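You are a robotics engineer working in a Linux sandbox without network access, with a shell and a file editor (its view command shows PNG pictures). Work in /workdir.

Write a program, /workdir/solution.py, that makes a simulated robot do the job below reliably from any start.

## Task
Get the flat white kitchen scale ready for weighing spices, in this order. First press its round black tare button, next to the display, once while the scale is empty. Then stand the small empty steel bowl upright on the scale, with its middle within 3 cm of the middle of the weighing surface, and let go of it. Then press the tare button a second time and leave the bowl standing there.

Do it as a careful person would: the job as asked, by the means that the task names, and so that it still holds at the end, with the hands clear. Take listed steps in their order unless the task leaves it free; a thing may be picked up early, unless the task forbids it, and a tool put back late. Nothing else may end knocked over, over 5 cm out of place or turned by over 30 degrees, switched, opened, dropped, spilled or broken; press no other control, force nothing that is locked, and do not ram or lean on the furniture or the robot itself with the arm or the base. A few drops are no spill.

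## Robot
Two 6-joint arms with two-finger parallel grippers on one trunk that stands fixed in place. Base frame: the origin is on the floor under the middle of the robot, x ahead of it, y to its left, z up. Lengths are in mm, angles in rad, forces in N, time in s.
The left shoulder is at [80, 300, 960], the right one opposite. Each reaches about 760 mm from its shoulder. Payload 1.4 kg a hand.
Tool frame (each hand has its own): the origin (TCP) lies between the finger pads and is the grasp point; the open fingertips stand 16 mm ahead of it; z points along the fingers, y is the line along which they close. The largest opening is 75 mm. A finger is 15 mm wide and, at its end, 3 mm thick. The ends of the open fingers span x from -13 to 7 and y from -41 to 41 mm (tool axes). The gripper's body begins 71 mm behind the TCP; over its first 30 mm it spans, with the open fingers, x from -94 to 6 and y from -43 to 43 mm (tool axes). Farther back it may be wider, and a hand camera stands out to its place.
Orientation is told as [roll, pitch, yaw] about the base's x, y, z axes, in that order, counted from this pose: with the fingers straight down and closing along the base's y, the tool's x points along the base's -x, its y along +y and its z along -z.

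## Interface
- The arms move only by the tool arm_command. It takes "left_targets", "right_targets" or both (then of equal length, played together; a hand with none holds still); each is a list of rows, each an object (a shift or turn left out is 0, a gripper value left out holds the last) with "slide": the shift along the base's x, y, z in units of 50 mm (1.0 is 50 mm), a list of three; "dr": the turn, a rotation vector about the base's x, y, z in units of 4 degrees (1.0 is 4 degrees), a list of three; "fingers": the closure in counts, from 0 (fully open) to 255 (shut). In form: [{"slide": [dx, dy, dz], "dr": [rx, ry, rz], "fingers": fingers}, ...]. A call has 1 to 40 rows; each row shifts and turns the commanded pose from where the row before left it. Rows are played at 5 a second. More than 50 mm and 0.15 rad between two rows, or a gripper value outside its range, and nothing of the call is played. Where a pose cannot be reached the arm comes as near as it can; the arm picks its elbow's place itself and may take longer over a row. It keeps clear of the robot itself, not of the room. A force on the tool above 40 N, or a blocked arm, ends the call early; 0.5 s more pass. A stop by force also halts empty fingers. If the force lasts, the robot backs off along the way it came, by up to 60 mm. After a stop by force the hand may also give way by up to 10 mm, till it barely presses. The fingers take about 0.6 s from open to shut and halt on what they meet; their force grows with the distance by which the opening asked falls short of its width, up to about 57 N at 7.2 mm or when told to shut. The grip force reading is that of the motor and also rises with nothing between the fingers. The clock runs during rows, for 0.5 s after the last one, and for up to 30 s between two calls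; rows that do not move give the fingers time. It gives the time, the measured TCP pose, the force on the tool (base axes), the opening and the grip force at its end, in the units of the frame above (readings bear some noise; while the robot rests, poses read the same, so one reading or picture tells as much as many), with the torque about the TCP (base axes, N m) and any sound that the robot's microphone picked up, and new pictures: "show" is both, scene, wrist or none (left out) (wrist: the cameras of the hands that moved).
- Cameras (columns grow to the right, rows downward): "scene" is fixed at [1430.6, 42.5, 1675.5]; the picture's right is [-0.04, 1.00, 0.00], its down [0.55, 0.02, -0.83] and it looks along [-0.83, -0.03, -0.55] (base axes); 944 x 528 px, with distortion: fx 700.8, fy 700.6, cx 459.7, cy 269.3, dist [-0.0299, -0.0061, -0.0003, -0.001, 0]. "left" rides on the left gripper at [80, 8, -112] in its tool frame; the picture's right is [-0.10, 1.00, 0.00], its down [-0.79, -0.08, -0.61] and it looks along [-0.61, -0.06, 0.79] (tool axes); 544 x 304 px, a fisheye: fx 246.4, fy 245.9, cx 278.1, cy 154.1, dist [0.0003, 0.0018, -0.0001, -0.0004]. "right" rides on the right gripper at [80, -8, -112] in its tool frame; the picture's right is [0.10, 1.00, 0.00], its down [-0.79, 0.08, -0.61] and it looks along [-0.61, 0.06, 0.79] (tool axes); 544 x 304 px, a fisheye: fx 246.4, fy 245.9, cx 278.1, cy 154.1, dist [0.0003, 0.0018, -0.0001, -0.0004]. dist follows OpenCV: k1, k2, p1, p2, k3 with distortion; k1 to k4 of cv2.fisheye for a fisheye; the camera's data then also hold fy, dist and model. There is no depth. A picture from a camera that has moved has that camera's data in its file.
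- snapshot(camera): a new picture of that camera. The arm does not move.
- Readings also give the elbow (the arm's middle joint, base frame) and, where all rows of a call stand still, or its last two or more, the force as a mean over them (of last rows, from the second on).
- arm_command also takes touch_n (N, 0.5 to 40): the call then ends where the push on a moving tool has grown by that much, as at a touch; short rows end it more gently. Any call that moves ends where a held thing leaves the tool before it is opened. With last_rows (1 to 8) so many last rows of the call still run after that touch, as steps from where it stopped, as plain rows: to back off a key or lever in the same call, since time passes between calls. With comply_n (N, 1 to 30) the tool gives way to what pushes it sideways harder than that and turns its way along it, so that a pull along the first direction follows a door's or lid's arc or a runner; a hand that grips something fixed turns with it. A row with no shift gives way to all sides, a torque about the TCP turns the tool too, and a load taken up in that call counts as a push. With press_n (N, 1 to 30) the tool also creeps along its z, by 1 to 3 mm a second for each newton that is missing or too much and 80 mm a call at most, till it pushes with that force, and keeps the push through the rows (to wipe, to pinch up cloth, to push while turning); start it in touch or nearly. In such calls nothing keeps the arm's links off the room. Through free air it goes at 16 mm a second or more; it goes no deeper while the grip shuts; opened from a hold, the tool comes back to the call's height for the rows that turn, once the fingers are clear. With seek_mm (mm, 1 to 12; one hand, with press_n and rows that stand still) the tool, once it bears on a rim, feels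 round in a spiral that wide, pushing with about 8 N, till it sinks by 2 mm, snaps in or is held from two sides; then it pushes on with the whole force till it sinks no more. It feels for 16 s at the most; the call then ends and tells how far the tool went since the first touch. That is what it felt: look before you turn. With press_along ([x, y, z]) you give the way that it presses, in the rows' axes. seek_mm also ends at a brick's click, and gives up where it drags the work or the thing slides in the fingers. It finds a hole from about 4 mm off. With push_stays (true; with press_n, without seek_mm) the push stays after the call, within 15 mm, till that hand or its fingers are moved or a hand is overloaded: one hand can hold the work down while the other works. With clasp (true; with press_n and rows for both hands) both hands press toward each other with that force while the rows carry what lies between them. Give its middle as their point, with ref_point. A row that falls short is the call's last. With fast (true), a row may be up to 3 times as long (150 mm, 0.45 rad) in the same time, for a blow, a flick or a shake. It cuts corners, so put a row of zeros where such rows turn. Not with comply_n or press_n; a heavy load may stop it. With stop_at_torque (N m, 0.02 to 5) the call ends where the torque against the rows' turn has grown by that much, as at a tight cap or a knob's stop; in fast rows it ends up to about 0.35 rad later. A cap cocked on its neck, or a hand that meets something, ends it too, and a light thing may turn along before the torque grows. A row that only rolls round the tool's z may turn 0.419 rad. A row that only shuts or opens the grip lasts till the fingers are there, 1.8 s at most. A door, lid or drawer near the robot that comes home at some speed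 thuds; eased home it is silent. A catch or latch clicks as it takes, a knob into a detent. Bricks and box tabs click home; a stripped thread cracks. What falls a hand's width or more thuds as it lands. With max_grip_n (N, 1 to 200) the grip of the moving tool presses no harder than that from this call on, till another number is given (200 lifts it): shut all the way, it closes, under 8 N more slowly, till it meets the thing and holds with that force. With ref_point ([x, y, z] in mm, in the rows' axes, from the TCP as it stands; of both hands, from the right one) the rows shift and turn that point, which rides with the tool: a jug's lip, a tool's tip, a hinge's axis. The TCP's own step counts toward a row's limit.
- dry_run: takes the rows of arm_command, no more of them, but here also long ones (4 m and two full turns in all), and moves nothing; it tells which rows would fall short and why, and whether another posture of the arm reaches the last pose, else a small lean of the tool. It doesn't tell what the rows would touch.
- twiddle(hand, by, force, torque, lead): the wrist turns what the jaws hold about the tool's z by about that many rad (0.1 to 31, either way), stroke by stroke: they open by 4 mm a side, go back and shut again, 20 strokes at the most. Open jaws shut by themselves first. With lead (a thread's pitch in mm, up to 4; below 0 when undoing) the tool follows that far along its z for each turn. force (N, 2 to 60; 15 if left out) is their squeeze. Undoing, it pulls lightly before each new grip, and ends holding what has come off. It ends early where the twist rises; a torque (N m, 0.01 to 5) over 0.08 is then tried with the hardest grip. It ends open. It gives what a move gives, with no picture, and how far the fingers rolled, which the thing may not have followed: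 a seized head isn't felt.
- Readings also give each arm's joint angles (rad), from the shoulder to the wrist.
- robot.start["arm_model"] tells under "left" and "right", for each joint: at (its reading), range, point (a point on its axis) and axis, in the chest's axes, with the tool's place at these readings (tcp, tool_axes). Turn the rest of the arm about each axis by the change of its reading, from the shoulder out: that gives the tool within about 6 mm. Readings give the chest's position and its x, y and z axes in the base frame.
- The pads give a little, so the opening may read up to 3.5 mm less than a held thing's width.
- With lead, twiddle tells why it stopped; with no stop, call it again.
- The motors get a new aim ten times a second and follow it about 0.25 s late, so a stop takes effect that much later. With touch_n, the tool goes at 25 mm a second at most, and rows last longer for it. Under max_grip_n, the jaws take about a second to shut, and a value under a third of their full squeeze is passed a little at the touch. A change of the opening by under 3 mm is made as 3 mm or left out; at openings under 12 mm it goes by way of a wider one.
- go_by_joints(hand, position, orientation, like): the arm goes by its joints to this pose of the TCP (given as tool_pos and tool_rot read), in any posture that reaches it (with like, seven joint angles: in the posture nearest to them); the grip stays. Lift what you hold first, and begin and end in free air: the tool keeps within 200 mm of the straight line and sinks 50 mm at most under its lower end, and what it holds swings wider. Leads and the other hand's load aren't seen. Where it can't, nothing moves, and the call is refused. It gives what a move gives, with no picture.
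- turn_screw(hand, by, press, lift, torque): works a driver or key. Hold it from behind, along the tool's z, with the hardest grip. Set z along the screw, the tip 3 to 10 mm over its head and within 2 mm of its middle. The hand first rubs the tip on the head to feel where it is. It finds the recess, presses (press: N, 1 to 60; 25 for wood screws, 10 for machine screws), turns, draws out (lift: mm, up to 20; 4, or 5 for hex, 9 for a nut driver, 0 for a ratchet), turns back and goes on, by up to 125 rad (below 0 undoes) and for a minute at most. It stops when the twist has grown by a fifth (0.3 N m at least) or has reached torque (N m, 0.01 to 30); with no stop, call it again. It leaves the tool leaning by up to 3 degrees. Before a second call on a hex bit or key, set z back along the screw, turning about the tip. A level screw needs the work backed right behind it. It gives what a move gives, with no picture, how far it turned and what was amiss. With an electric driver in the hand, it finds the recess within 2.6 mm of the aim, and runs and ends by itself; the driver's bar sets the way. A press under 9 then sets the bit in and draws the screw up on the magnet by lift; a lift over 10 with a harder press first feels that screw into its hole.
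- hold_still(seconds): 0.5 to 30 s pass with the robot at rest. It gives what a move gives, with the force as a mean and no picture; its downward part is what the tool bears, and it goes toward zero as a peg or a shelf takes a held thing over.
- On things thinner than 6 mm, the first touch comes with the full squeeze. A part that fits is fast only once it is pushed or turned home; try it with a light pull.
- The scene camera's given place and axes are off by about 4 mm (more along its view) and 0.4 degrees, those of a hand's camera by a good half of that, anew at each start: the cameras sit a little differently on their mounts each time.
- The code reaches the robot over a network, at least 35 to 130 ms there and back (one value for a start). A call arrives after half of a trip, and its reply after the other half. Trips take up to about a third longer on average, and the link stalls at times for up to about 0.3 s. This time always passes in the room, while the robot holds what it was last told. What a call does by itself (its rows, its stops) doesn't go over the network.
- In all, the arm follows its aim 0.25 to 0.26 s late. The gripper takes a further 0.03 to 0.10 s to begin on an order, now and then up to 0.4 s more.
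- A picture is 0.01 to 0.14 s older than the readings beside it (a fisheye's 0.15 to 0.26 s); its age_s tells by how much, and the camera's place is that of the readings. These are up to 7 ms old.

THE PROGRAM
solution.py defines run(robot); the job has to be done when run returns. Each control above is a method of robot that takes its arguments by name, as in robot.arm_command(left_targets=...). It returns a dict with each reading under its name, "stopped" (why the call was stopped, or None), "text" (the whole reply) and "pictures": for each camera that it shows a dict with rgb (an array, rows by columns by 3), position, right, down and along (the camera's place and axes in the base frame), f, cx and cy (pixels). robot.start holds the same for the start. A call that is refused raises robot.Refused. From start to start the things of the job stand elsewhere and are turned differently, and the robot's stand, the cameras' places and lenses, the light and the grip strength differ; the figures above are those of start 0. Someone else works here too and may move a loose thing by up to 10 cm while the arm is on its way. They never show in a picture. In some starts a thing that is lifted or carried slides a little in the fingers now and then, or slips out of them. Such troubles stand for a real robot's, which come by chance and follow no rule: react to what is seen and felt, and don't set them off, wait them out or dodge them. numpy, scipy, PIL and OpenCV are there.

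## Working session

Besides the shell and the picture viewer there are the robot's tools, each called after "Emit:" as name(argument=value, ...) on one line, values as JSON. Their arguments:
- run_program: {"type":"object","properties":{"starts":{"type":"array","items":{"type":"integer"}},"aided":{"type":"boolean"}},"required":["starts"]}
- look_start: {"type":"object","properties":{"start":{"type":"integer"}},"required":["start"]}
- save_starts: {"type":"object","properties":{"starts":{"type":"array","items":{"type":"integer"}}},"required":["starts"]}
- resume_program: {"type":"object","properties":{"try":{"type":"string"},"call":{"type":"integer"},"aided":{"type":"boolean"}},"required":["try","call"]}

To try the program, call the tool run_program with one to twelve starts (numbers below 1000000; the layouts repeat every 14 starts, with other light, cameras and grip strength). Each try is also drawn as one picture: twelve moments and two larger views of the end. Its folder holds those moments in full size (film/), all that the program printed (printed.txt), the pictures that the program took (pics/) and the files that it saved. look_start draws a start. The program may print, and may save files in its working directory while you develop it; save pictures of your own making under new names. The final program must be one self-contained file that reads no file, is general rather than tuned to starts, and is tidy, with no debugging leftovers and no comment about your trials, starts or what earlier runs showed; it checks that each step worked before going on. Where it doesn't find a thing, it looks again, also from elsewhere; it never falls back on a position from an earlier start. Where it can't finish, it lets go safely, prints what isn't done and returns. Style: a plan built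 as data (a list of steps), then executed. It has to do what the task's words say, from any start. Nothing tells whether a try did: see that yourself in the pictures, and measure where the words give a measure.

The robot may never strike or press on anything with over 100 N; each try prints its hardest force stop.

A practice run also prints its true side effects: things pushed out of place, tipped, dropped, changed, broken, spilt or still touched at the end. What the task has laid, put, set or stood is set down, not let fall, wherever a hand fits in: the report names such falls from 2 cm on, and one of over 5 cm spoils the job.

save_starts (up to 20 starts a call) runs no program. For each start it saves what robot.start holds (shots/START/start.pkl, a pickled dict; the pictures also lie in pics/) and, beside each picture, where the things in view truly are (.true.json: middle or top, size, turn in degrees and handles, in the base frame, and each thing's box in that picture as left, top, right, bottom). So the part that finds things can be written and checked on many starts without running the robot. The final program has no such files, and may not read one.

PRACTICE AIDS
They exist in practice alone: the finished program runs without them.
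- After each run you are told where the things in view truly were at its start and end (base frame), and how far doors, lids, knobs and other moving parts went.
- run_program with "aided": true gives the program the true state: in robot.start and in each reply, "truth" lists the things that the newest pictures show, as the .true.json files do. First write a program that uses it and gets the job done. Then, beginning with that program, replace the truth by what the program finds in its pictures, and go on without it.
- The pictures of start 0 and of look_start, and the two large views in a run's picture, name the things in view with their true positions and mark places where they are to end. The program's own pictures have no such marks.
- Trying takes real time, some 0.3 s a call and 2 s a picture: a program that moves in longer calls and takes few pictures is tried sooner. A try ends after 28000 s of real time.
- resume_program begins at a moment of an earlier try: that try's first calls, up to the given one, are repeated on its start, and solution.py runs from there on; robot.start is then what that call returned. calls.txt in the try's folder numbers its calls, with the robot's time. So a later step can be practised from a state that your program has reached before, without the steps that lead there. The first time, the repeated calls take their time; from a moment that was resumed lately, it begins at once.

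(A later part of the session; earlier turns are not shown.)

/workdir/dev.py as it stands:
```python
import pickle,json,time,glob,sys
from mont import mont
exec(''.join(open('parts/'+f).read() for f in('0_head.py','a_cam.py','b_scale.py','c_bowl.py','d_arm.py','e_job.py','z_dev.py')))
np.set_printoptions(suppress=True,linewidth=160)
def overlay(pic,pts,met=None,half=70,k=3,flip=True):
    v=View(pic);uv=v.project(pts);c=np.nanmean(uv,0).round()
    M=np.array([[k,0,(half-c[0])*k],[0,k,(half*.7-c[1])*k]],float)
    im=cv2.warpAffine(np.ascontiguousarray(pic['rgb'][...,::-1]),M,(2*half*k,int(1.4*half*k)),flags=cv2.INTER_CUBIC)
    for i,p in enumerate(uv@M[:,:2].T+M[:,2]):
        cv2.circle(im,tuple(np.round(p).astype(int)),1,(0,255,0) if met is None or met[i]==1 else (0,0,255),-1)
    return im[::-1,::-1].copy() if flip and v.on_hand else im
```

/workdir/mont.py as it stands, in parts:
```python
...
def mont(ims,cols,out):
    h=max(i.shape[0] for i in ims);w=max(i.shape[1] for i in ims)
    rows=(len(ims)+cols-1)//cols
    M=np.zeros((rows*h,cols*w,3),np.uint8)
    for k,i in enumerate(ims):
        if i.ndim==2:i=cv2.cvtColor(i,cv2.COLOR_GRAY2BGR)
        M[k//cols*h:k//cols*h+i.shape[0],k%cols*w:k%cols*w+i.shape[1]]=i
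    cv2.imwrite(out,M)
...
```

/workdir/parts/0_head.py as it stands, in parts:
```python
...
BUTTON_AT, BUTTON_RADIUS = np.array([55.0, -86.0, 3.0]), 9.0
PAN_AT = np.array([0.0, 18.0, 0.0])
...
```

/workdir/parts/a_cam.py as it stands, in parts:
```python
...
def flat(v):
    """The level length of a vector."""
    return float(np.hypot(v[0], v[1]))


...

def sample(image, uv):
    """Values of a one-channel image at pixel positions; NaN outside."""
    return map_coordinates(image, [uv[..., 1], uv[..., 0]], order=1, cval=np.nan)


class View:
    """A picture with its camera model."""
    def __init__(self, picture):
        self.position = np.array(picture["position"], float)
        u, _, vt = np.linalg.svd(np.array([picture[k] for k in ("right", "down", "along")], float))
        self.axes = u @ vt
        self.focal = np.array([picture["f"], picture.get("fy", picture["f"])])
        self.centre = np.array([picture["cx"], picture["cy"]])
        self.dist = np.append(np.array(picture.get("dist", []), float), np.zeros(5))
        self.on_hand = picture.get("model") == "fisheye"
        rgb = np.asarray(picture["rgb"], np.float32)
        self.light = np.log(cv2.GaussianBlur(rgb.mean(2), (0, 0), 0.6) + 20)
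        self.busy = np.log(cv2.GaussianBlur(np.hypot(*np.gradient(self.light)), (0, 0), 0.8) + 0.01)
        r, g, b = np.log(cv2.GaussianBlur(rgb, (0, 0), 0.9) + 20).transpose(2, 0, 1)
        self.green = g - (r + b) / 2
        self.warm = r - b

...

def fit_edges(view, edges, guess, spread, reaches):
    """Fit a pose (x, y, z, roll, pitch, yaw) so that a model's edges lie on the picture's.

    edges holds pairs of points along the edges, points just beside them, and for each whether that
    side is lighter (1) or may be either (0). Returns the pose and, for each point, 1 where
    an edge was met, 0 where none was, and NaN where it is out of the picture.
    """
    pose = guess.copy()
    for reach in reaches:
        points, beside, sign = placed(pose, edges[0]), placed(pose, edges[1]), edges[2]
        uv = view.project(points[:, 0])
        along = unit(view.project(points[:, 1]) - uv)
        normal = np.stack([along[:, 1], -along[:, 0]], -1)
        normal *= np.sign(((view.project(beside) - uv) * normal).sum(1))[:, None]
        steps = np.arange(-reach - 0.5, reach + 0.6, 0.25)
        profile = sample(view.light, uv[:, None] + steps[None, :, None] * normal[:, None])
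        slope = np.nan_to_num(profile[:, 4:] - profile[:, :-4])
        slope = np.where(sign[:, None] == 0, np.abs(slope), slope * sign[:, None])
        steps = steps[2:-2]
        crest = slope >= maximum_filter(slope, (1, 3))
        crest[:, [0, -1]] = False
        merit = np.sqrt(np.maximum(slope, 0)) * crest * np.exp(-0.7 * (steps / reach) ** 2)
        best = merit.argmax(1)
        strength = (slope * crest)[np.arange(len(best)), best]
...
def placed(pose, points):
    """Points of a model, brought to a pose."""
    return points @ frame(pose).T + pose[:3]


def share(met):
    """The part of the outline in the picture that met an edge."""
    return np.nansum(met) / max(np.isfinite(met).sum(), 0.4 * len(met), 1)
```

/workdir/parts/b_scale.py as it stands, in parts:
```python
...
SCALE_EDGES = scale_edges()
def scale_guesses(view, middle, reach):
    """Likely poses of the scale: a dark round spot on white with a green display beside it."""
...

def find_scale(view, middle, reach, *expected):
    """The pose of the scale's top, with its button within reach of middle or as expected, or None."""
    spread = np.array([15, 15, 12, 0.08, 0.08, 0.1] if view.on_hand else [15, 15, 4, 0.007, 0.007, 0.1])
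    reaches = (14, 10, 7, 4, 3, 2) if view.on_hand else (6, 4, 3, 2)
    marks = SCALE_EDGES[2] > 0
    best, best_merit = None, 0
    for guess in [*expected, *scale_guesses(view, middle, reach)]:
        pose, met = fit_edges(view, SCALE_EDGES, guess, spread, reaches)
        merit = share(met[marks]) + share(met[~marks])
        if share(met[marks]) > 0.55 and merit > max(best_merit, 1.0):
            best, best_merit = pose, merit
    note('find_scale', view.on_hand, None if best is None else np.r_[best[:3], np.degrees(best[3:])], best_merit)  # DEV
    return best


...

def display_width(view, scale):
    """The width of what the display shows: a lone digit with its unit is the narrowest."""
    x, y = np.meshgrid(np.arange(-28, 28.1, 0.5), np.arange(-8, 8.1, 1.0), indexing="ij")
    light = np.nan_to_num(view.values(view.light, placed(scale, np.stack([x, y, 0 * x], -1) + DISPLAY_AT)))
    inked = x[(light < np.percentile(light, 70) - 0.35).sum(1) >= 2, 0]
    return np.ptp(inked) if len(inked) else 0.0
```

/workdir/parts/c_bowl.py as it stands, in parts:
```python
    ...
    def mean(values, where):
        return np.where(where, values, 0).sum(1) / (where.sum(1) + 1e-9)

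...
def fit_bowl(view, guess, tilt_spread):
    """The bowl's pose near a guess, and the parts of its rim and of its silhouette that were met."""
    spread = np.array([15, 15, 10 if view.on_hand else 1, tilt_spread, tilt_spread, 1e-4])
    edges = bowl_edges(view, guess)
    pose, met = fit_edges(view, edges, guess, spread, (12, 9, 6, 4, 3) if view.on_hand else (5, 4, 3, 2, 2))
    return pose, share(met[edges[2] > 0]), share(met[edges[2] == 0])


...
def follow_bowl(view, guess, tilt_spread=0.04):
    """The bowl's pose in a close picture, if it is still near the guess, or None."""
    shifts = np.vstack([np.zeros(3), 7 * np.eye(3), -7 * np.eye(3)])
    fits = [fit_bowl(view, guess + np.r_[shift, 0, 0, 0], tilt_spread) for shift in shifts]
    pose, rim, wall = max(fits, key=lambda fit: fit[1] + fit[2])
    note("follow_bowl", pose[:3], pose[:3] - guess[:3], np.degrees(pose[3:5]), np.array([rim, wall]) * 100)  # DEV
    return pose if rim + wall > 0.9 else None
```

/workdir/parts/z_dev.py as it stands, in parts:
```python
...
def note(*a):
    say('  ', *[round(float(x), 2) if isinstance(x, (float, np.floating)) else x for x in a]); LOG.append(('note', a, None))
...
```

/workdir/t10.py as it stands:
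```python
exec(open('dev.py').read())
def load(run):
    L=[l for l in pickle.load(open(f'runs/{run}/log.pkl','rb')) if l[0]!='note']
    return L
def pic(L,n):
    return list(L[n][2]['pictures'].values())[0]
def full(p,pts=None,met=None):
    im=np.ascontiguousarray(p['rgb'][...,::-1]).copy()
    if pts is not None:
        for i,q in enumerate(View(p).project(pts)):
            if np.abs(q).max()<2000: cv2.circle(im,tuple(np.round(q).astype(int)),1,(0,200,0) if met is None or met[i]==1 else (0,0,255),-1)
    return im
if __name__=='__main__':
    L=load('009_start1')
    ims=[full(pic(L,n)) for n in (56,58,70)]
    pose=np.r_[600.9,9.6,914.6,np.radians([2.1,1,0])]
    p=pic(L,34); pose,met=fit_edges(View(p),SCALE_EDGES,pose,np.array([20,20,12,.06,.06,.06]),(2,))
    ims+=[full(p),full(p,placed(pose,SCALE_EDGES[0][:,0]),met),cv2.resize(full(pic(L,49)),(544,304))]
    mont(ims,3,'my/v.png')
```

View /workdir/my/v.png

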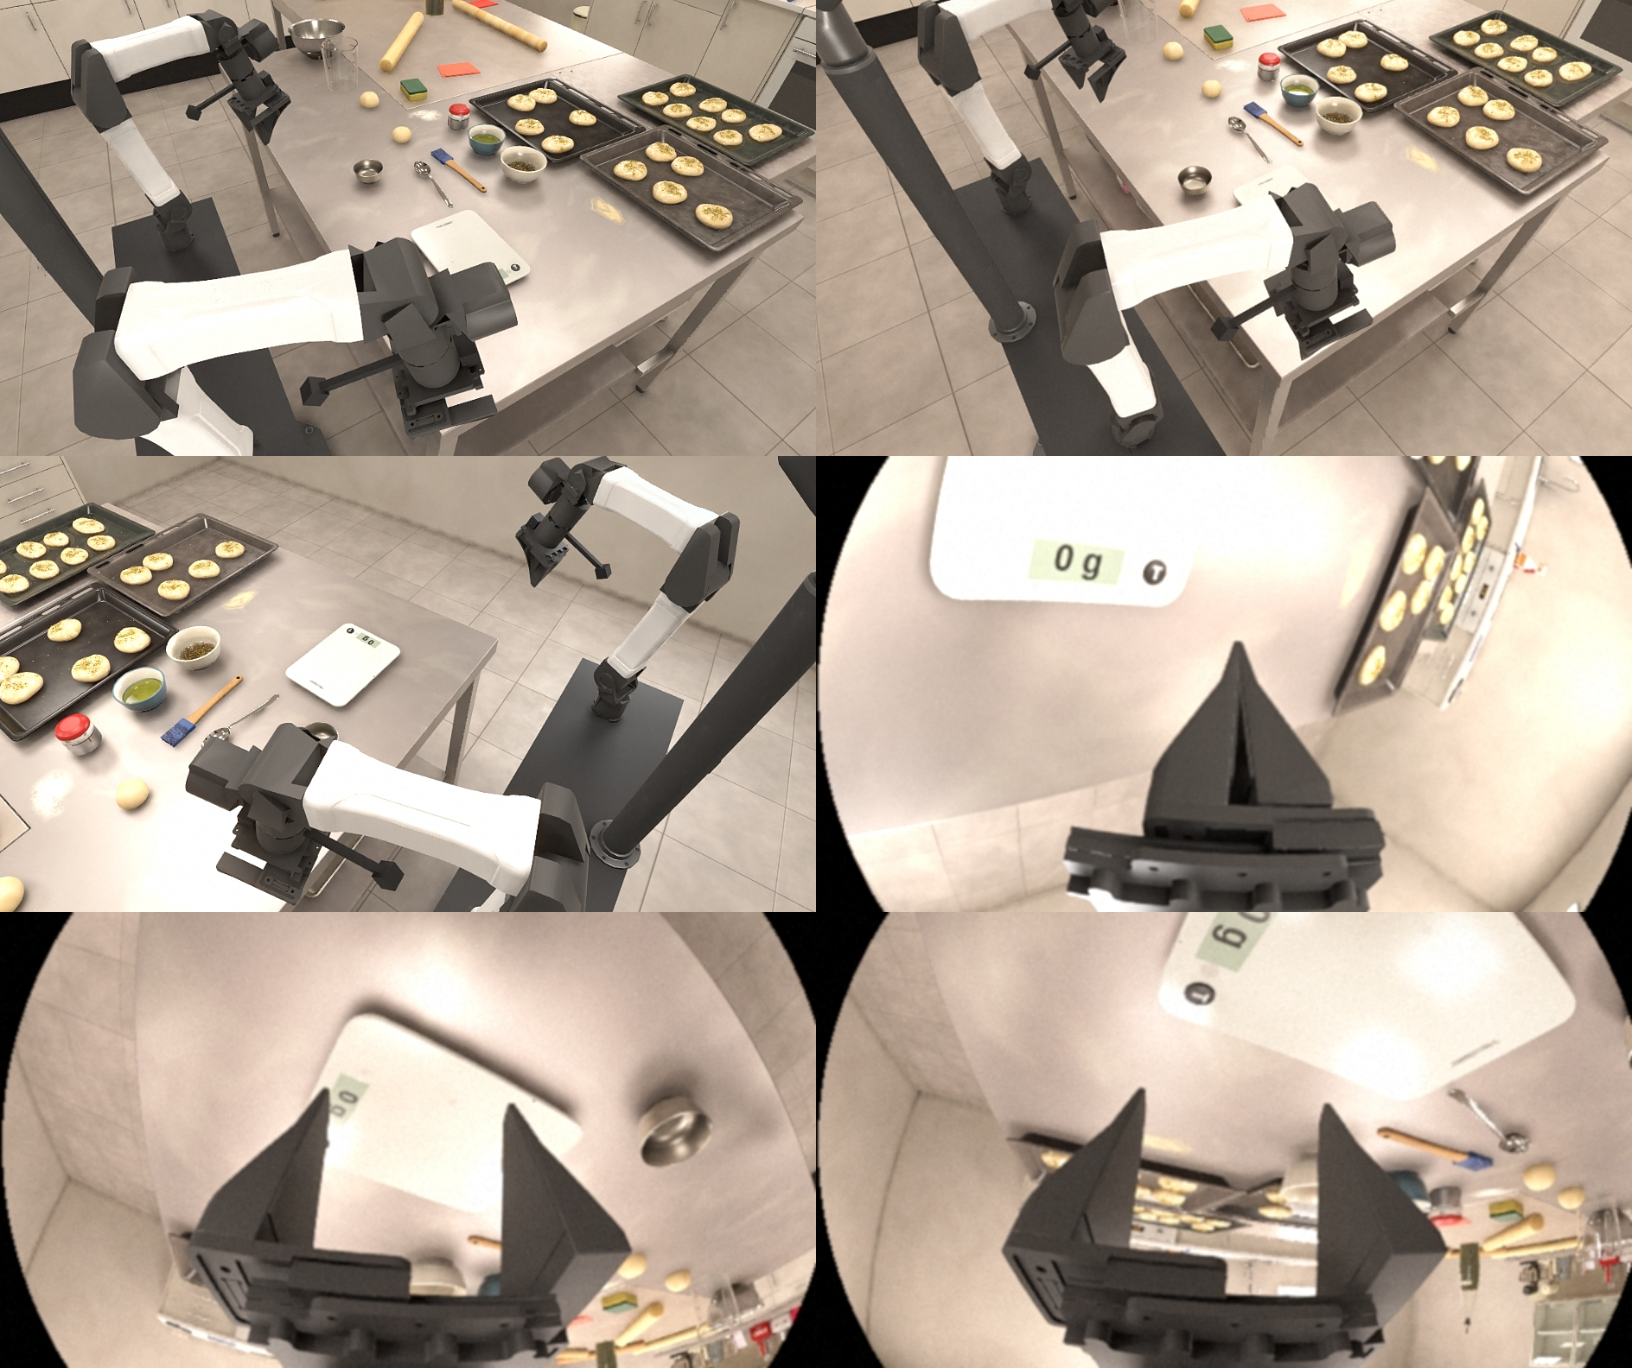

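```bash
cd /workdir; cat > t11.py <<'EOF'
from t10 import *
P=np.array([pickle.load(open(f'shots/{s}/start.pkl','rb'))['pictures']['scene']['position'] for s in range(80)])
o=np.argsort(P[:,1])
for s in o: print(s,P[s].round().astype(int),end=' | ')
st=pickle.load(open('shots/0/start.pkl','rb'))
print(); print(st['arm_model']['left'])
EOF
python3 t11.py; cat runs/010_start3/dev.txt | cut -c1-200 | grep -v 'look right' | grep -v 'find_scale True \[' | sed -n '25,140p'
```

```text
67 [ 146 -926 1705] | 27 [ -22 -887 2278] | 71 [ 985 -826 1705] | 74 [  41 -820 1798] | 34 [  59 -774 1863] | 3 [-117 -760 1761] | 32 [  -8 -739 1847] | 36 [ 677 -735 1549] | 17 [ 378 -710 1449] | 25 [ 466 -685 1485] | 78 [ 132 -670 1642] | 75 [ -98 -655 1861] | 54 [ 205 -652 1506] | 58 [ 792 -648 1451] | 46 [ 743 -633 1552] | 41 [ 630 -617 1575] | 62 [ 731 -615 1567] | 63 [ 164 -606 1541] | 73 [  24 -603 1970] | 28 [ 507 -601 1613] | 11 [  52 -599 1984] | 42 [ 602 -595 1601] | 21 [ 863 -594 1504] | 8 [  28 -590 1663] | 18 [ 221 -589 1598] | 56 [ -81 -580 1935] | 35 [ 168 -579 1575] | 70 [  75 -561 1535] | 52 [ 124 -559 1569] | 76 [  74 -558 1537] | 38 [ 189 -553 1610] | 43 [ 166 -551 1606] | 20 [  74 -542 1558] | 1 [ 764 -540 1603] | 31 [ 167 -532 1622] | 14 [ 880 -529 1502] | 47 [ -76 -526 1968] | 53 [  54 -526 1561] | 5 [ 700 -523 1660] | 65 [1005 -523 1458] | 26 [ 860 -516 1588] | 60 [ 213 -515 1667] | 48 [ 621 -511 1711] | 13 [ 690 -506 1668] | 72 [  11 -506 1540] | 40 [ 654 -498 1706] | 57 [ 813 -495 1617] | 30 [ 702 -479 1689] | 39 [ 115 -475 1645] | 6 [ 180 -452 1705] | 59 [ 716 -422 1688] | 16 [ 850 -405 1666] | 24 [ 101 -357 1717] | 61 [ 910 -356 1663] | 69 [1000 -343 1581] | 79 [1145 -311 1475] | 15 [1106 -240 1526] | 50 [1086 -118 1583] | 19 [1156  -79 1513] | 49 [1214  -50 1453] | 33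 [1149  -30 1529] | 64 [1389   34 1754] | 0 [1431   42 1676] | 55 [1017  277 1620] | 4 [ 129  357 1738] | 45 [ 784  438 1634] | 10 [ 149  448 1682] | 66 [  56  478 1606] | 44 [ 100  482 1629] | 2 [ 211  486 1683] | 37 [ 943  497 1557] | 22 [ -85  506 2021] | 12 [ 113  512 1617] | 51 [ 898  532 1556] | 23 [ 315  587 1637] | 77 [ 864  598 1502] | 68 [ 769  617 1546] | 7 [ 794  638 1496] | 29 [ 259  679 1584] | 9 [ 532  720 1488] | 
{'at': [0.00559, 0.13875, 0.0, 2.06368, 0.94213, 1.5769, -0.00436], 'range': [[-2.58309, 3.01942], [-1.53589, 2.05949], [0.0, 0.0], [0.03491, 3.05433], [-1.53589, 1.53589], [0.03491, 3.10669], [-2.05949, 2.05949]], 'point': [[60.0, 300.0, -40.9], [80.0, 299.9, 0.0], [80.0, 299.9, 0.0], [116.5, 299.7, 261.5], [349.7, 298.4, 165.2], [389.0, 298.2, 91.1], [349.3, 298.6, 55.9]], 'axis': [[0.0, 0.0, -1.0], [0.0055, 1.0, 0.0], [0.0, 0.0, 0.0], [0.0055, 1.0, 0.0], [0.0055, 1.0, 0.0], [1.0, -0.0055, -0.0029], [0.0029, -0.0061, 1.0]], 'slides': [False, False, False, False, False, False, False], 'tcp': [305.0, 299.9, -74.9], 'tool_axes': [[-0.9999, 0.0099, 0.003], [0.01, 0.9999, 0.0061], [-0.0029, 0.0061, -1.0]]}
   aim [ 0.9 -4.2 -3.2]
22 31.1 r [ 0.9 -4.2  0. ] -> [652.5, -81.8, 941.3] gap 0.0  
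   aim [-1.5 -0.5 -2.4]
24 32.3 r [-1.5 -0.5 -4.4] -> [651.8, -81.9, 941.2] gap 0.0  
25 33.0 r [ 0.  0. -4.] -> [652.1, -82.0, 940.1] gap 0.0  ['heard: click']
   depth 4 1
26 33.8 r [ 0.  0. -4.] -> [653.0, -81.4, 938.9] gap 0.0  
27 35.9 r [ 0.  0. 74.] -> [649.7, -83.4, 1007.6] gap 0.0  
   display after 29.0 1
   STEP stand the bowl in the middle of the pan
29 36.9 r [ 0.   0.  12.4] -> [649.7, -83.5, 1028.6] gap 0.0  
30 41.0 r [-339.7 -286.5   11.4] -> [315.0, -372.5, 1032.0] gap 0.0  
31 look scene truth [412.0, 208.0, 918.0] 0 
   find_bowl False [421.3 217.2 937.    0.   -0.   -0. ] 2.77
32 44.9 l [  89.3 -150.4  -11.7] -> [400.0, 220.8, 1025.3] gap 75.0  
33 look left truth [412.0, 208.0, 918.0] 0 
   find_bowl True [413.7 212.  925.8   0.    0.   -0. ] 2.37
34 48.6 l [-13.7  32.2 -41.5] -> [388.4, 251.4, 983.5] gap 42.0  
35 look left truth [412.0, 208.0, 918.0] 0 
   follow_bowl [417.4 209.4 925.7] [ 3.6 -2.6 -0.1] [0.7 3.3] [62.5 97.1]
36 50.9 l [ 25.6  -8.3 -35.6] -> [414.8, 245.0, 951.2] gap 42.0  
37 look left truth [412.0, 208.0, 918.0] 0 
   follow_bowl [419.  207.6 928. ] [ 1.6 -1.8  2.3] [-0.9  2.3] [ 62.5 100. ]
38 52.5 l [  0.9  -3.7 -16.6] -> [416.0, 241.8, 936.0] gap 42.0  
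39 look left truth [412.0, 208.0, 918.0] 0 
   follow_bowl [421.2 206.1 926.3] [ 2.2 -1.5 -1.7] [0.5 3.7] [81.2 94.7]
40 54.2 l [  2.   -2.  -16.7] -> [418.3, 239.0, 919.1] gap 42.0  
41 look left truth [412.0, 208.0, 918.0] 0 
   follow_bowl [418.7 207.  928.9] [-2.5  0.9  2.6] [-1.3  0.8] [ 56.2 100. ]
42 55.7 l [0. 0. 0.] -> [418.5, 238.9, 918.6] gap 6.0  
43 58.2 l [ 0.  0. 52.] -> [413.4, 238.8, 958.4] gap 6.0  
44 60.8 l [ 68.9 -64.6 -12. ] -> [480.5, 177.5, 951.1] gap 6.0  
45 63.4 l [ 68.3 -66.3   1.5] -> [551.6, 109.8, 955.2] gap 6.0  
46 65.9 l [ 65.  -65.   -2.6] -> [617.5, 45.5, 954.6] gap 6.0  
47 look left truth [605.0, 15.0, 951.0] 1 
   follow_bowl [614.3   9.6 961.8] [ 3.8 -4.7 -3. ] [2.1 1.1] [64.6 87.5]
   follow_scale [605.9   5.  911.1] [-5.3  9.2 -6.9] [0.8 2.6 1.7] [79.8 59.1]
48 67.4 l [-9.3 13.4  1. ] -> [607.4, 55.2, 942.4] gap 6.0  
49 look left truth [594.0, 21.0, 938.0] 1 
   follow_bowl [603.7  19.9 950.1] [-0.9  0.6  0.6] [3.6 2.3] [64.6 92.5]
   follow_scale [606.9   8.2 910.8] [ 0.9  3.2 -7.2] [0.6 2.4 1.8] [77.1 39.4]
50 68.4 l [ 0.  0. -4.] -> [608.1, 54.8, 940.5] gap 6.0  
51 69.2 l [ 0.  0. -4.] -> [609.6, 54.0, 940.4] gap 6.0  
52 70.0 l [ 0.  0. -4.] -> [610.4, 53.8, 940.0] gap 6.0  
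53 70.7 l [ 0.  0. -4.] -> [610.8, 53.2, 940.0] gap 6.0  
54 71.5 l [ 0.  0. -4.] -> [612.3, 51.3, 940.0] gap 6.0  
55 72.2 l [0. 0. 6.] -> [612.6, 52.4, 940.0] gap 6.0  
56 73.4 l [0. 0. 0.] -> [610.2, 53.4, 938.6] gap 36.0  
57 74.7 l [ 0.  0. 24.] -> [609.3, 54.2, 960.0] gap 36.0  
58 76.3 l [-21.7  12.4  35. ] -> [591.7, 65.7, 993.4] gap 36.0  
59 77.2 l [-11.    4.8  26.6] -> [577.5, 72.3, 1014.7] gap 36.0  
60 81.0 l [-267.5  297.7   25.3] -> [314.1, 370.3, 1050.8] gap 36.0  
61 look scene truth [598.0, 19.0, 936.0] 0 
   find_scale False None 0
62 84.8 l [ 237.8 -316.9  -20.2] -> [547.5, 55.3, 1033.3] gap 75.0  
63 look left truth [598.0, 19.0, 936.0] 0 
   find_scale True None 0
64 86.3 l [ 3.6 -7.2 -2.7] -> [550.6, 48.3, 1030.9] gap 75.0  
65 look left truth [598.0, 19.0, 936.0] 0 
   find_bowl True [600.3  21.6 946.4   0.    0.    0. ] 2.33
66 89.2 l [ 32.7  19.9 -26.5] -> [582.3, 65.5, 1008.0] gap 42.0  
67 look left truth [598.0, 19.0, 936.0] 0 
   follow_bowl [604.3  20.5 946.4] [ 4.  -1.1 -0.1] [1.7 2.2] [83.3 91.2]
68 91.7 l [ 26.2 -11.4 -37.8] -> [608.0, 54.8, 967.9] gap 42.0  
69 look left truth [572.0, -44.0, 936.0] 0 
   follow_bowl [600.3  19.5 944.7] [-4.  -1.  -1.7] [0. 0.] [10.4 16.7]
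70 93.2 l [-21.4   9.6  52.1] -> [589.9, 62.9, 1006.4] gap 42.0  
71 94.9 l [-43.7 -13.5  24.2] -> [546.6, 49.2, 1033.9] gap 75.0  
72 look left truth [572.0, -44.0, 936.0] 0 
   find_bowl True [578.2 -42.1 944.7   0.    0.    0. ] 2.3
73 97.4 l [-21.4 -56.3  -3.6] -> [519.7, -5.6, 1040.3] gap 75.0  
74 look left truth [572.0, -44.0, 936.0] 0 
   find_bowl True [574.8 -40.  946.7   0.    0.    0. ] 2.31
75 100.4 l [ 43.   13.6 -35.6] -> [563.9, 8.6, 1007.4] gap 42.0  
76 look left truth [572.0, -44.0, 936.0] 0 
   follow_bowl [578.5 -42.4 947.3] [ 3.7 -2.4  0.5] [1.6 2.1] [75.  97.1]
77 103.0 l [ 22.5 -18.  -36.9] -> [587.5, -8.9, 968.7] gap 42.0  
78 look left truth [572.0, -44.0, 936.0] 0 
   follow_bowl [579.8 -46.6 949.4] [ 1.3 -4.2  2.1] [1.6 2.5] [89.6 97.2]
79 104.6 l [  0.3  -4.8 -14.5] -> [588.9, -13.1, 953.0] gap 42.0  
80 look left truth [572.0, -44.0, 936.0] 0 
   follow_bowl [579.8 -48.4 948.6] [ 0.  -1.8 -0.8] [1.5 2.1] [ 81.2 100. ]
81 106.1 l [ -1.   -2.4 -11.4] -> [589.0, -15.1, 945.5] gap 42.0  
82 look left truth [572.0, -44.0, 936.0] 0 
   follow_bowl [579.8 -48.7 948.6] [ 0.  -0.3  0. ] [1.6 1.7] [ 70.8 100. ]
83 107.7 l [0. 0. 0.] -> [589.2, -15.5, 945.5] gap 4.8  
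84 109.6 l [ 0.  0. 34.] -> [588.2, -14.5, 972.1] gap 4.8  
85 111.8 l [ 23.2  74.9 -14.4] -> [609.5, 58.3, 946.6] gap 4.8  
86 look left truth [596.0, 24.0, 938.0] 3 
   follow_bowl [607.3  21.6 949.5] [ 2.8 -2.5  0.1] [2.8 4.4] [54.2 92.5]
   follow_scale [606.4   8.5 911.3] [-0.5  0.3 -6.7] [1.  2.6 2.1] [71.6 39.4]
87 112.9 l [ 0.  0. -4.] -> [609.6, 57.6, 945.4] gap 4.8  
88 113.6 l [ 0.  0. -4.] -> [611.6, 57.2, 944.8] gap 4.8  
89 114.4 l [ 0.  0. -4.] -> [612.5, 57.2, 944.4] gap 4.8  
90 115.1 l [ 0.  0. -4.] -> [613.9, 56.3, 944.1] gap 4.8  
91 115.9 l [ 0.  0. -4.] -> [615.0, 55.6, 943.7] gap 4.8  
92 116.6 l [0. 0. 6.] -> [614.9, 56.0, 943.8] gap 4.8  
93 117.8 l [0. 0. 0.] -> [611.4, 57.2, 941.7] gap 35.7  
94 119.1 l [ 0.  0. 24.] -> [611.5, 57.9, 965.9] gap 35.7  
95 120.7 l [-21.7  12.3  35. ] -> [593.1, 66.8, 998.5] gap 35.7  
96 121.6 l [-8.9  3.9 21.5] -> [581.6, 72.8, 1011.9] gap 35.7  
97 125.6 l [-271.6  297.2   28.1] -> [311.3, 371.1, 1052.6] gap 35.7  
98 look scene truth [602.0, 22.0, 936.0] 0 
   find_scale False None 0
99 129.5 l [ 240.1 -317.3  -22. ] -> [549.1, 55.8, 1034.1] gap 74.7  
100 look left truth [602.0, 22.0, 936.0] 0 
   find_bowl True [605.1  23.6 944.9   0.    0.    0. ] 2.29
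   offset [ 1.  14.6  6.4]
   STEP press tare with the bowl on the scale
101 133.9 l [-239.1  314.2    5.9] -> [312.9, 369.7, 1035.6] gap 74.7  
102 138.0 r [328.3 278.1 -12.2] -> [638.4, -96.4, 1024.4] gap 0.0  
   display 41.0
   aim [ 12.5  20.5 -85.5]
105 140.9 r [ 12.5  20.5 -39.3] -> [651.0, -75.2, 986.5] gap 0.0  
   aim [ -0.9  -1.6 -48.2]
107 142.7 r [ -0.9  -1.6 -18.8] -> [650.8, -75.7, 960.6] gap 0.0  
```

```bash
cd /workdir; cat > t11.py <<'EOF'
from t10 import *
a,b,c,d=load('010_start21'),load('010_start3'),load('010_start44'),load('010_start5')
ims=[full(pic(a,7)),full(pic(b,7)),full(pic(d,7)),full(pic(c,22)),full(pic(c,29)),full(pic(c,75)),full(pic(b,63)),full(pic(b,100)),cv2.resize(full(pic(b,61)),(544,304))]
mont(ims,3,'my/v.png')
for L in(a,b,c,d):
    p=pic(L,7)['rgb'];print(p[20,200],p[120,100],np.median(L[0][2]['pictures']['right']['rgb']))
EOF
python3 t11.py; grep -v 'look' runs/010_start3/dev.txt | sed -n 8,32p | cut -c1-150
```

```text
[255 255 255] [209 189 172] 175.0
[195 183 172] [202 193 180] 132.0
[255 255 255] [206 186 172] 158.0
[221 212 201] [153 136 127] 93.0
   find_scale True None 0
8 14.5 l [134.5   4.7 -12.9] -> [569.3, 161.0, 1019.4] gap 75.0  
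   find_scale True [611.2  -4.2 899.6   3.5   1.6   5.3] 1.38
   STEP press tare with the scale empty
10 18.2 l [-259.3  209.    20.6] -> [315.7, 371.2, 1037.1] gap 75.0  
11 22.3 r [335.9 272.4 -23.4] -> [645.6, -99.9, 1026.1] gap 0.0  
   find_scale True [609.3  15.5 922.7   0.9  -0.4  -1.8] 1.87
   display 29.0
   find_scale True [609.3  15.5 922.7   0.8  -0.4  -1.8] 1.87
   aim [  5.6  24.2 -87.8]
14 25.1 r [  5.6  24.2 -40.6] -> [651.6, -75.7, 988.9] gap 0.0  
   find_scale True [607.7  14.2 925.4   3.   -0.4  -1.6] 1.94
   aim [ -1.7  -1.2 -51.1]
16 26.8 r [ -1.7  -1.2 -20.4] -> [649.9, -75.5, 964.4] gap 0.0  
   find_scale True [607.7  12.8 925.6   2.8  -0.4  -1.5] 1.93
   aim [  0.2  -2.8 -26. ]
18 28.5 r [  0.2  -2.8 -12. ] -> [649.2, -77.7, 946.3] gap 0.0  
   find_scale True [608.1  10.1 926.2   2.9  -0.4  -1.7] 1.95
   aim [ 1.1 -3.4 -7.5]
20 29.8 r [ 1.1 -3.4  0. ] -> [649.7, -78.0, 941.9] gap 0.0  
   find_scale True [608.5   9.1 926.9   3.3  -0.2  -1.8] 1.88
   aim [ 0.9 -4.2 -3.2]
22 31.1 r [ 0.9 -4.2  0. ] -> [652.5, -81.8, 941.3] gap 0.0  
   find_scale True [609.    9.  926.8   3.1  -0.4  -1.7] 1.9
   aim [-1.5 -0.5 -2.4]
```

View /workdir/my/v.png

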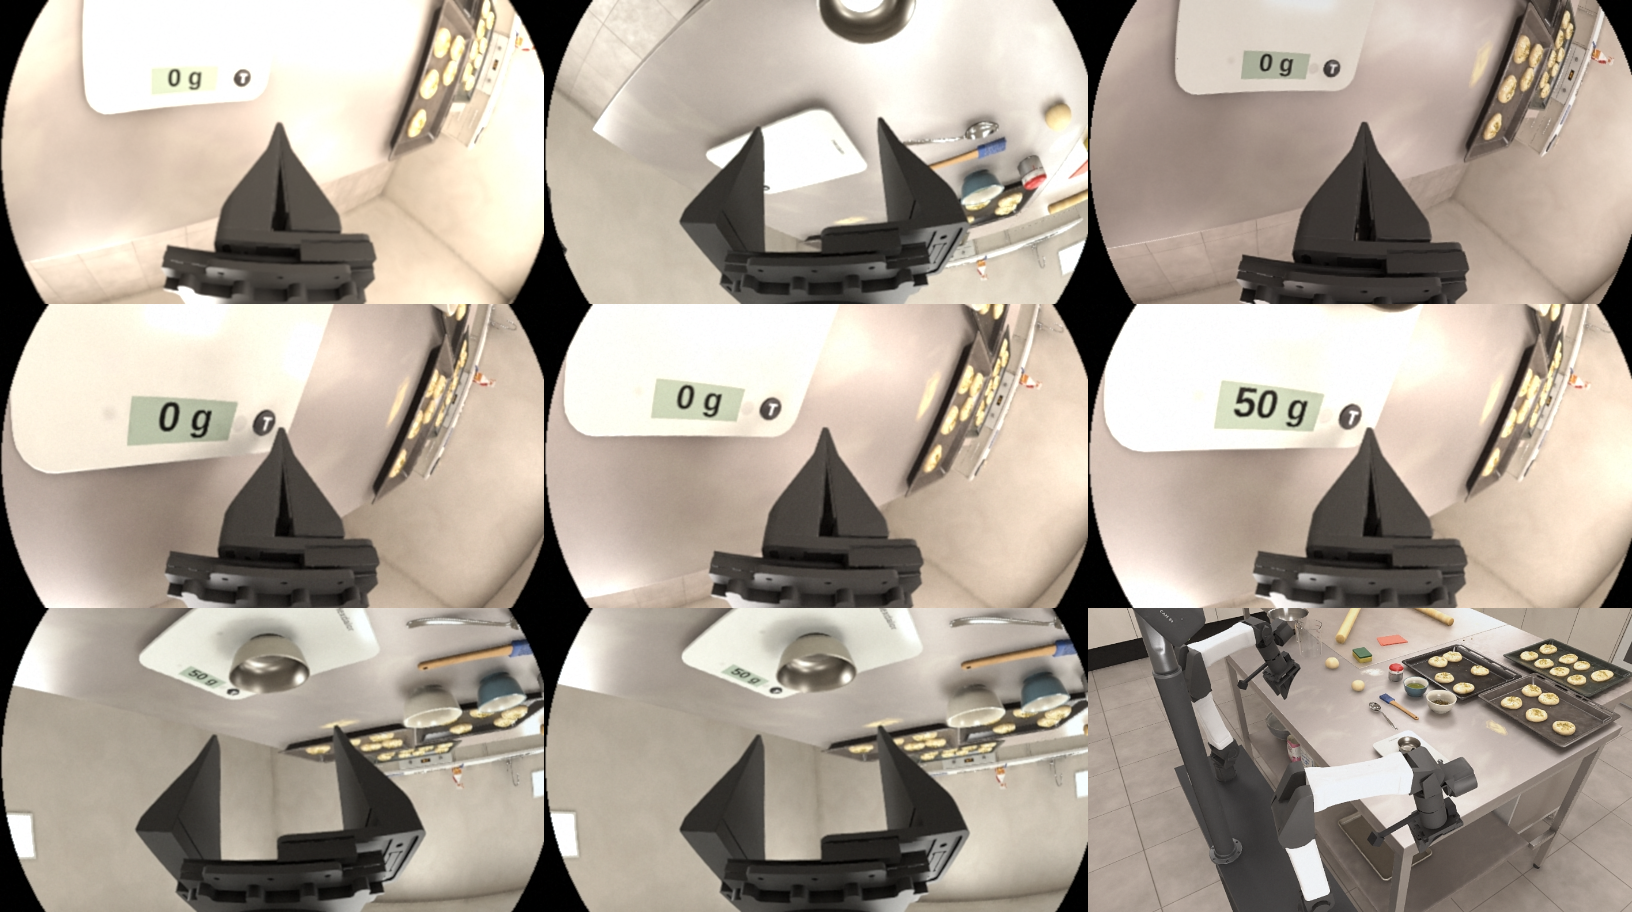

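```bash
cd /workdir; python3 - <<'EOF'
p='parts/a_cam.py'
s=open(p).read()
s=s.replace('''        self.light = np.log(cv2.GaussianBlur(rgb.mean(2), (0, 0), 0.6) + 20)
''','''        self.light = np.log(cv2.GaussianBlur(rgb.mean(2), (0, 0), 0.6) + 20)
        self.blue = np.log(cv2.GaussianBlur(rgb[..., 2], (0, 0), 0.8) + 20)  # the last to be washed out
''')
s=s.replace("def fit_edges(view, edges, guess, spread, reaches):","def fit_edges(view, channel, edges, guess, spread, reaches):")
s=s.replace("profile = sample(view.light, uv[:, None]","profile = sample(channel, uv[:, None]")
open(p,'w').write(s)
p='parts/c_bowl.py'
s=open(p).read()
s=s.replace("fit_edges(view, edges, guess, spread, (12","fit_edges(view, view.light, edges, guess, spread, (12")
open(p,'w').write(s)
p='parts/b_scale.py'
s=open(p).read()
i=s.index('def find_scale'); j=s.index('def display_width')
s=s[:i]+'''def find_scale(view, middle, reach, expected=None):
    """The pose of the scale's top, with its button within reach of middle or about as expected, or None."""
    spread = np.array([15, 15, 12, 0.07, 0.07, 0.08] if view.on_hand else [15, 15, 4, 0.007, 0.007, 0.1])
    reaches = (14, 10, 7, 4, 3, 2) if view.on_hand else (6, 4, 3, 2)
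    trials = [(guess, reaches) for guess in scale_guesses(view, middle, reach)]
    if expected is not None:
        trials.append((expected, reaches))
        if view.on_hand:
            trials += [(expected + np.r_[shift, 0, 0, 0], (24, 18) + reaches) for shift in nudges([18, 18, 12])]
    marks = SCALE_EDGES[2] > 0
    best, best_merit = None, 1.3 if expected is None else 1.05
    for guess, reaches in trials:
        pose, met = fit_edges(view, CH(view), SCALE_EDGES, guess, spread, reaches)
        merit = share(met[marks]) + share(met[~marks])
        CANDS.append((merit, pose, share(met[marks]), share(met[~marks])))  # DEV
        if merit > best_merit:
            best, best_merit = pose, merit
    note('find_scale', view.on_hand, None if best is None else np.r_[best[:3], np.degrees(best[3:])], best_merit)  # DEV
    return best


'''+s[j:]
open(p,'w').write(s)
p='parts/a_cam.py'
s=open(p).read()
s=s.replace('''def sample(image''','''def nudges(sizes):
    """No shift, and a shift of these sizes either way along each axis."""
    return np.vstack([np.zeros(3), np.diag(sizes), -np.diag(sizes)])


def sample(image''')
open(p,'w').write(s)
p='parts/c_bowl.py'
s=open(p).read()
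s=s.replace('''    shifts = np.vstack([np.zeros(3), 7 * np.eye(3), -7 * np.eye(3)])
''','').replace("for shift in shifts]","for shift in nudges([7, 7, 7])]")
open(p,'w').write(s)
EOF
cat > t12.py <<'EOF'
from t10 import *
import t10
rng=np.random.default_rng(0)
def bright(p,g):
    q=dict(p); q['rgb']=np.clip(p['rgb'].astype(float)*g,0,255).astype(np.uint8); return q
def looks(run):
    L=load(run)
    sc=[t for t in L[0][2]['truth'] if t['name']=='kitchen scale pan'][0]
    c=np.array(sc.get('top',sc.get('centre')),float); true=np.r_[c[0],c[1]-18,918,0,0,0]
    for n,l in enumerate(L):
        if l[0]=='snapshot' and l[1]['camera']!='scene':
            cam=l[1]['camera'];tcp=np.array(l[2][cam+'_tool_pos'])
            if flat(tcp-true[:3])<125: yield n,cam,pic(L,n),true,tcp
if __name__=='__main__':
  for run in sys.argv[1:]:
    for n,cam,p,true,tcp in looks(run):
        out=[]
        ref=None
        exp=true+np.r_[rng.normal(0,8,2),0,0,0,0]
        for g in (1,1.3,1.6):
          for ch in ('light','blue'):
            t10.CH=lambda v:getattr(v,ch)
            CANDS.clear(); v=View(bright(p,g))
            s=find_scale(v,placed(exp,BUTTON_AT),90,exp)
            m,pose,a,b=max(CANDS,key=lambda c:c[0])
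            at=placed(pose,BUTTON_AT if cam=='right' else PAN_AT)
            if ref is None: ref=at
            out.append(f'{a:.2f}+{b:.2f} {np.linalg.norm(at-ref):4.1f}')
        print(run[4:],n,cam[0],int(tcp[2]),' | '.join(out))
EOF
time python3 t12.py 009_start1 010_start44 010_start21
```

```text
Traceback (most recent call last):
  File "/workdir/t12.py", line 16, in <module>
    for n,cam,p,true,tcp in looks(run):
                            ~~~~~^^^^^
  File "/workdir/t12.py", line 12, in looks
    cam=l[1]['camera'];tcp=np.array(l[2][cam+'_tool_pos'])
                                    ~~~~^^^^^^^^^^^^^^^^^
KeyError: 'right_tool_pos'

real	0m0.448s
user	0m0.561s
sys	0m0.076s
```

```bash
cd /workdir; python3 - <<'EOF'
s=open('t12.py').read()
s=s.replace("    for n,l in enumerate(L):\n","    state={}\n    for n,l in enumerate(L):\n        state.update(l[2])\n").replace("l[2][cam+'_tool_pos']","state[cam+'_tool_pos']")
open('t12.py','w').write(s)
EOF
time python3 t12.py 009_start1 010_start44 010_start21
```

```text
start1 7 r 1024 1.00+0.90  0.0 | 0.94+0.88  0.0 | 0.77+0.71  0.2 | 0.88+0.71  0.1 | 0.36+0.41  0.2 | 0.36+0.41  0.2
start1 8 r 1024 1.00+0.90  0.0 | 0.95+0.88  0.2 | 0.95+0.73  0.2 | 0.94+0.73  0.1 | 0.36+0.43  0.2 | 0.36+0.45  0.2
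start1 10 r 983 1.00+0.90  0.0 | 1.00+0.87  0.0 | 1.00+0.69  0.6 | 0.98+0.69  0.5 | 0.36+0.54  0.8 | 0.36+0.54  0.3
start1 12 r 946 1.00+0.92  0.0 | 1.00+0.83  0.0 | 1.00+0.66  0.6 | 1.00+0.64  0.4 | 0.50+0.51  0.8 | 0.50+0.51  0.3
start1 16 r 1011 1.00+0.92  0.0 | 0.98+0.87  0.1 | 0.80+0.71  0.4 | 0.94+0.71  0.2 | 0.36+0.46  0.1 | 0.36+0.46  0.2
start1 34 l 959 0.14+0.37  0.0 | 0.17+0.35  4.6 | 0.17+0.19 25.7 | 0.18+0.21 25.6 | 0.00+0.22  6.8 | 0.11+0.15 27.2
start1 51 r 1025 1.00+0.84  0.0 | 0.95+0.84  0.3 | 0.91+0.70  0.2 | 0.91+0.70  0.2 | 0.36+0.40  0.3 | 0.36+0.41  0.2
start1 52 r 1025 0.98+0.76  0.0 | 0.94+0.76  0.0 | 0.36+0.56  0.5 | 0.36+0.56  0.3 | 0.42+0.18  1.5 | 0.42+0.18  1.0
start1 54 r 981 1.00+0.92  0.0 | 1.00+0.90  0.1 | 1.00+0.70  0.4 | 0.95+0.71  0.2 | 0.36+0.48  0.8 | 0.36+0.48  0.7
start1 56 r 958 1.00+0.92  0.0 | 0.98+0.92  0.1 | 1.00+0.68  0.3 | 0.98+0.68  0.3 | 0.41+0.53  1.9 | 0.42+0.51  0.5
start1 58 r 939 0.94+0.81  0.0 | 0.94+0.83  0.0 | 0.95+0.56  0.6 | 0.94+0.57  0.6 | 0.45+0.47  1.2 | 0.45+0.47  1.1
start1 61 r 1007 0.98+0.88  0.0 | 0.97+0.83  0.0 | 0.94+0.71  0.3 | 0.91+0.71  0.3 | 0.36+0.46  0.3 | 0.36+0.50  0.4
start1 62 r 1007 0.98+0.87  0.0 | 0.95+0.87  0.1 | 0.92+0.71  0.3 | 0.91+0.71  0.2 | 0.36+0.42  0.3 | 0.36+0.42  0.2
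start1 64 r 985 1.00+0.89  0.0 | 0.98+0.87  0.1 | 0.98+0.72  0.3 | 0.97+0.72  0.1 | 0.36+0.48  0.5 | 0.36+0.48  0.5
start1 66 r 969 1.00+0.94  0.0 | 1.00+0.94  0.1 | 1.00+0.70  0.4 | 0.98+0.70  0.3 | 0.36+0.49  0.4 | 0.36+0.47  0.4
start1 68 r 951 1.00+0.81  0.0 | 1.00+0.79  0.1 | 0.88+0.62  0.2 | 0.91+0.58  0.1 | 0.36+0.50  0.6 | 0.36+0.46  0.6
start1 70 r 941 0.97+0.77  0.0 | 0.97+0.73  0.0 | 0.95+0.50  0.3 | 0.97+0.49  0.2 | 0.39+0.47  1.0 | 0.39+0.48  1.1
start1 74 r 996 1.00+0.88  0.0 | 0.98+0.85  0.1 | 0.91+0.69  0.2 | 0.94+0.71  0.3 | 0.36+0.49  0.3 | 0.36+0.49  0.2
start44 7 r 1025 0.56+0.74  0.0 | 0.77+0.76  0.3 | 0.35+0.39  0.9 | 0.35+0.43  1.0 | 0.23+0.00 14.1 | 0.33+0.07  4.2
start44 11 r 1021 0.92+0.76  0.0 | 0.94+0.85  0.2 | 0.33+0.57  0.2 | 0.27+0.64  0.5 | 0.29+0.30  0.6 | 0.32+0.36  0.4
start44 12 r 1021 0.92+0.76  0.0 | 0.92+0.80  0.4 | 0.35+0.55  0.3 | 0.27+0.62  0.5 | 0.21+0.09 15.6 | 0.32+0.32  0.5
start44 14 r 975 1.00+0.83  0.0 | 0.98+0.93  0.2 | 0.32+0.61  1.5 | 0.48+0.70  1.3 | 0.29+0.30  5.2 | 0.30+0.34  5.2
start44 16 r 955 1.00+0.98  0.0 | 0.98+0.96  0.1 | 0.76+0.73  1.2 | 0.97+0.73  0.2 | 0.32+0.40  4.2 | 0.36+0.53  2.5
start44 18 r 938 1.00+0.94  0.0 | 1.00+0.94  0.1 | 0.62+0.73  1.6 | 0.98+0.71  0.2 | 0.29+0.44  7.8 | 0.36+0.47  3.5
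start44 20 r 936 1.00+0.90  0.0 | 1.00+0.94  0.2 | 0.59+0.66  1.3 | 1.00+0.72  0.2 | 0.36+0.37  1.5 | 0.36+0.44  1.6
start44 22 r 930 1.00+0.85  0.0 | 1.00+0.83  0.1 | 0.98+0.59  0.3 | 1.00+0.62  0.3 | 0.35+0.48  3.5 | 0.42+0.52  3.5
start44 29 r 968 1.00+0.81  0.0 | 0.97+0.94  0.1 | 0.32+0.61  3.6 | 0.56+0.69  1.6 | 0.26+0.35  8.3 | 0.30+0.35  5.6
start44 50 l 969 0.80+0.76  0.0 | 0.80+0.75  0.1 | 0.35+0.69 16.8 | 0.74+0.71  0.9 | 0.41+0.22 129.0 | 0.24+0.45 18.2
start44 52 l 976 0.58+0.73  0.0 | 0.56+0.76  0.4 | 0.18+0.53  0.6 | 0.44+0.64  0.3 | 0.47+0.04 73.7 | 0.45+0.08 71.0
start44 66 r 1021 0.89+0.78  0.0 | 0.89+0.91  0.2 | 0.32+0.58  0.7 | 0.33+0.67  0.8 | 0.39+0.09  0.6 | 0.39+0.26  1.2
start44 67 r 1021 0.83+0.76  0.0 | 0.86+0.80  0.3 | 0.29+0.47  0.8 | 0.33+0.61  0.5 | 0.38+0.09  0.8 | 0.38+0.15  1.0
start44 69 r 974 0.98+0.79  0.0 | 0.95+0.89  0.2 | 0.35+0.55  1.3 | 0.35+0.60  1.4 | 0.42+0.17  7.3 | 0.44+0.20 12.7
start44 71 r 956 1.00+0.75  0.0 | 0.98+0.81  0.2 | 0.35+0.53  3.1 | 0.36+0.57  2.6 | 0.42+0.26  1.3 | 0.39+0.28  0.7
start44 73 r 942 1.00+0.79  0.0 | 1.00+0.88  0.2 | 0.42+0.43  3.9 | 0.55+0.60  0.7 | 0.29+0.37  8.3 | 0.29+0.35  8.9
start44 75 r 934 1.00+0.73  0.0 | 1.00+0.73  0.1 | 0.38+0.55  3.4 | 0.55+0.57  1.8 | 0.35+0.28  3.2 | 0.33+0.35  3.8
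start44 81 r 971 0.98+0.83  0.0 | 0.97+0.92  0.2 | 0.32+0.56  2.4 | 0.41+0.65  2.2 | 0.36+0.23  1.8 | 0.29+0.29  2.7
start21 7 r 1025 0.48+0.71  0.0 | 0.85+0.69  0.5 | 0.29+0.49  0.4 | 0.29+0.56  0.3 | 0.39+0.00 12.3 | 0.38+0.09 17.4
start21 11 r 1025 0.85+0.73  0.0 | 0.86+0.80  0.2 | 0.29+0.55  0.7 | 0.29+0.64  0.6 | 0.29+0.20  0.5 | 0.30+0.35  0.9
start21 12 r 1025 0.88+0.80  0.0 | 0.91+0.84  0.3 | 0.30+0.64  0.5 | 0.33+0.66  0.4 | 0.30+0.35  0.9 | 0.35+0.44  1.3
start21 14 r 982 0.92+0.75  0.0 | 0.92+0.79  0.7 | 0.32+0.47  0.4 | 0.30+0.53  0.5 | 0.29+0.16  0.3 | 0.30+0.23  0.3
start21 16 r 949 1.00+0.71  0.0 | 0.98+0.75  0.4 | 0.41+0.59  1.5 | 0.53+0.58  1.5 | 0.36+0.21  0.4 | 0.36+0.27  0.4
start21 22 r 1012 0.88+0.75  0.0 | 0.88+0.82  0.3 | 0.29+0.53  1.5 | 0.29+0.55  0.2 | 0.35+0.00 44.8 | 0.26+0.24  4.2
start21 40 l 971 0.55+0.78  0.0 | 0.55+0.79  0.2 | 0.15+0.45 22.8 | 0.17+0.57  1.0 | 0.23+0.15 39.5 | 0.20+0.20 37.9
start21 55 r 1025 0.86+0.80  0.0 | 0.88+0.85  0.3 | 0.29+0.65  0.4 | 0.29+0.67  0.8 | 0.47+0.12 27.7 | 0.30+0.44  0.3
start21 56 r 1025 0.86+0.80  0.0 | 0.88+0.85  0.2 | 0.29+0.63  0.4 | 0.27+0.67  0.6 | 0.32+0.24  0.8 | 0.32+0.44  0.1
start21 58 r 983 0.91+0.80  0.0 | 0.92+0.82  0.1 | 0.35+0.55  2.5 | 0.68+0.59  1.7 | 0.42+0.24 13.1 | 0.32+0.38  1.2
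start21 60 r 952 0.97+0.73  0.0 | 0.98+0.73  0.2 | 0.41+0.58  1.6 | 0.64+0.58  1.6 | 0.44+0.28 15.4 | 0.41+0.31 14.7
start21 62 r 944 0.95+0.63  0.0 | 0.97+0.71  0.2 | 0.42+0.54  1.0 | 0.52+0.59  1.1 | 0.36+0.23  0.3 | 0.38+0.29  0.6
start21 66 r 1010 0.89+0.77  0.0 | 0.89+0.82  0.5 | 0.30+0.54  1.4 | 0.29+0.57  0.8 | 0.36+0.12  4.0 | 0.27+0.25  2.1
real	2m33.548s
user	2m28.411s
sys	0m5.231s
```

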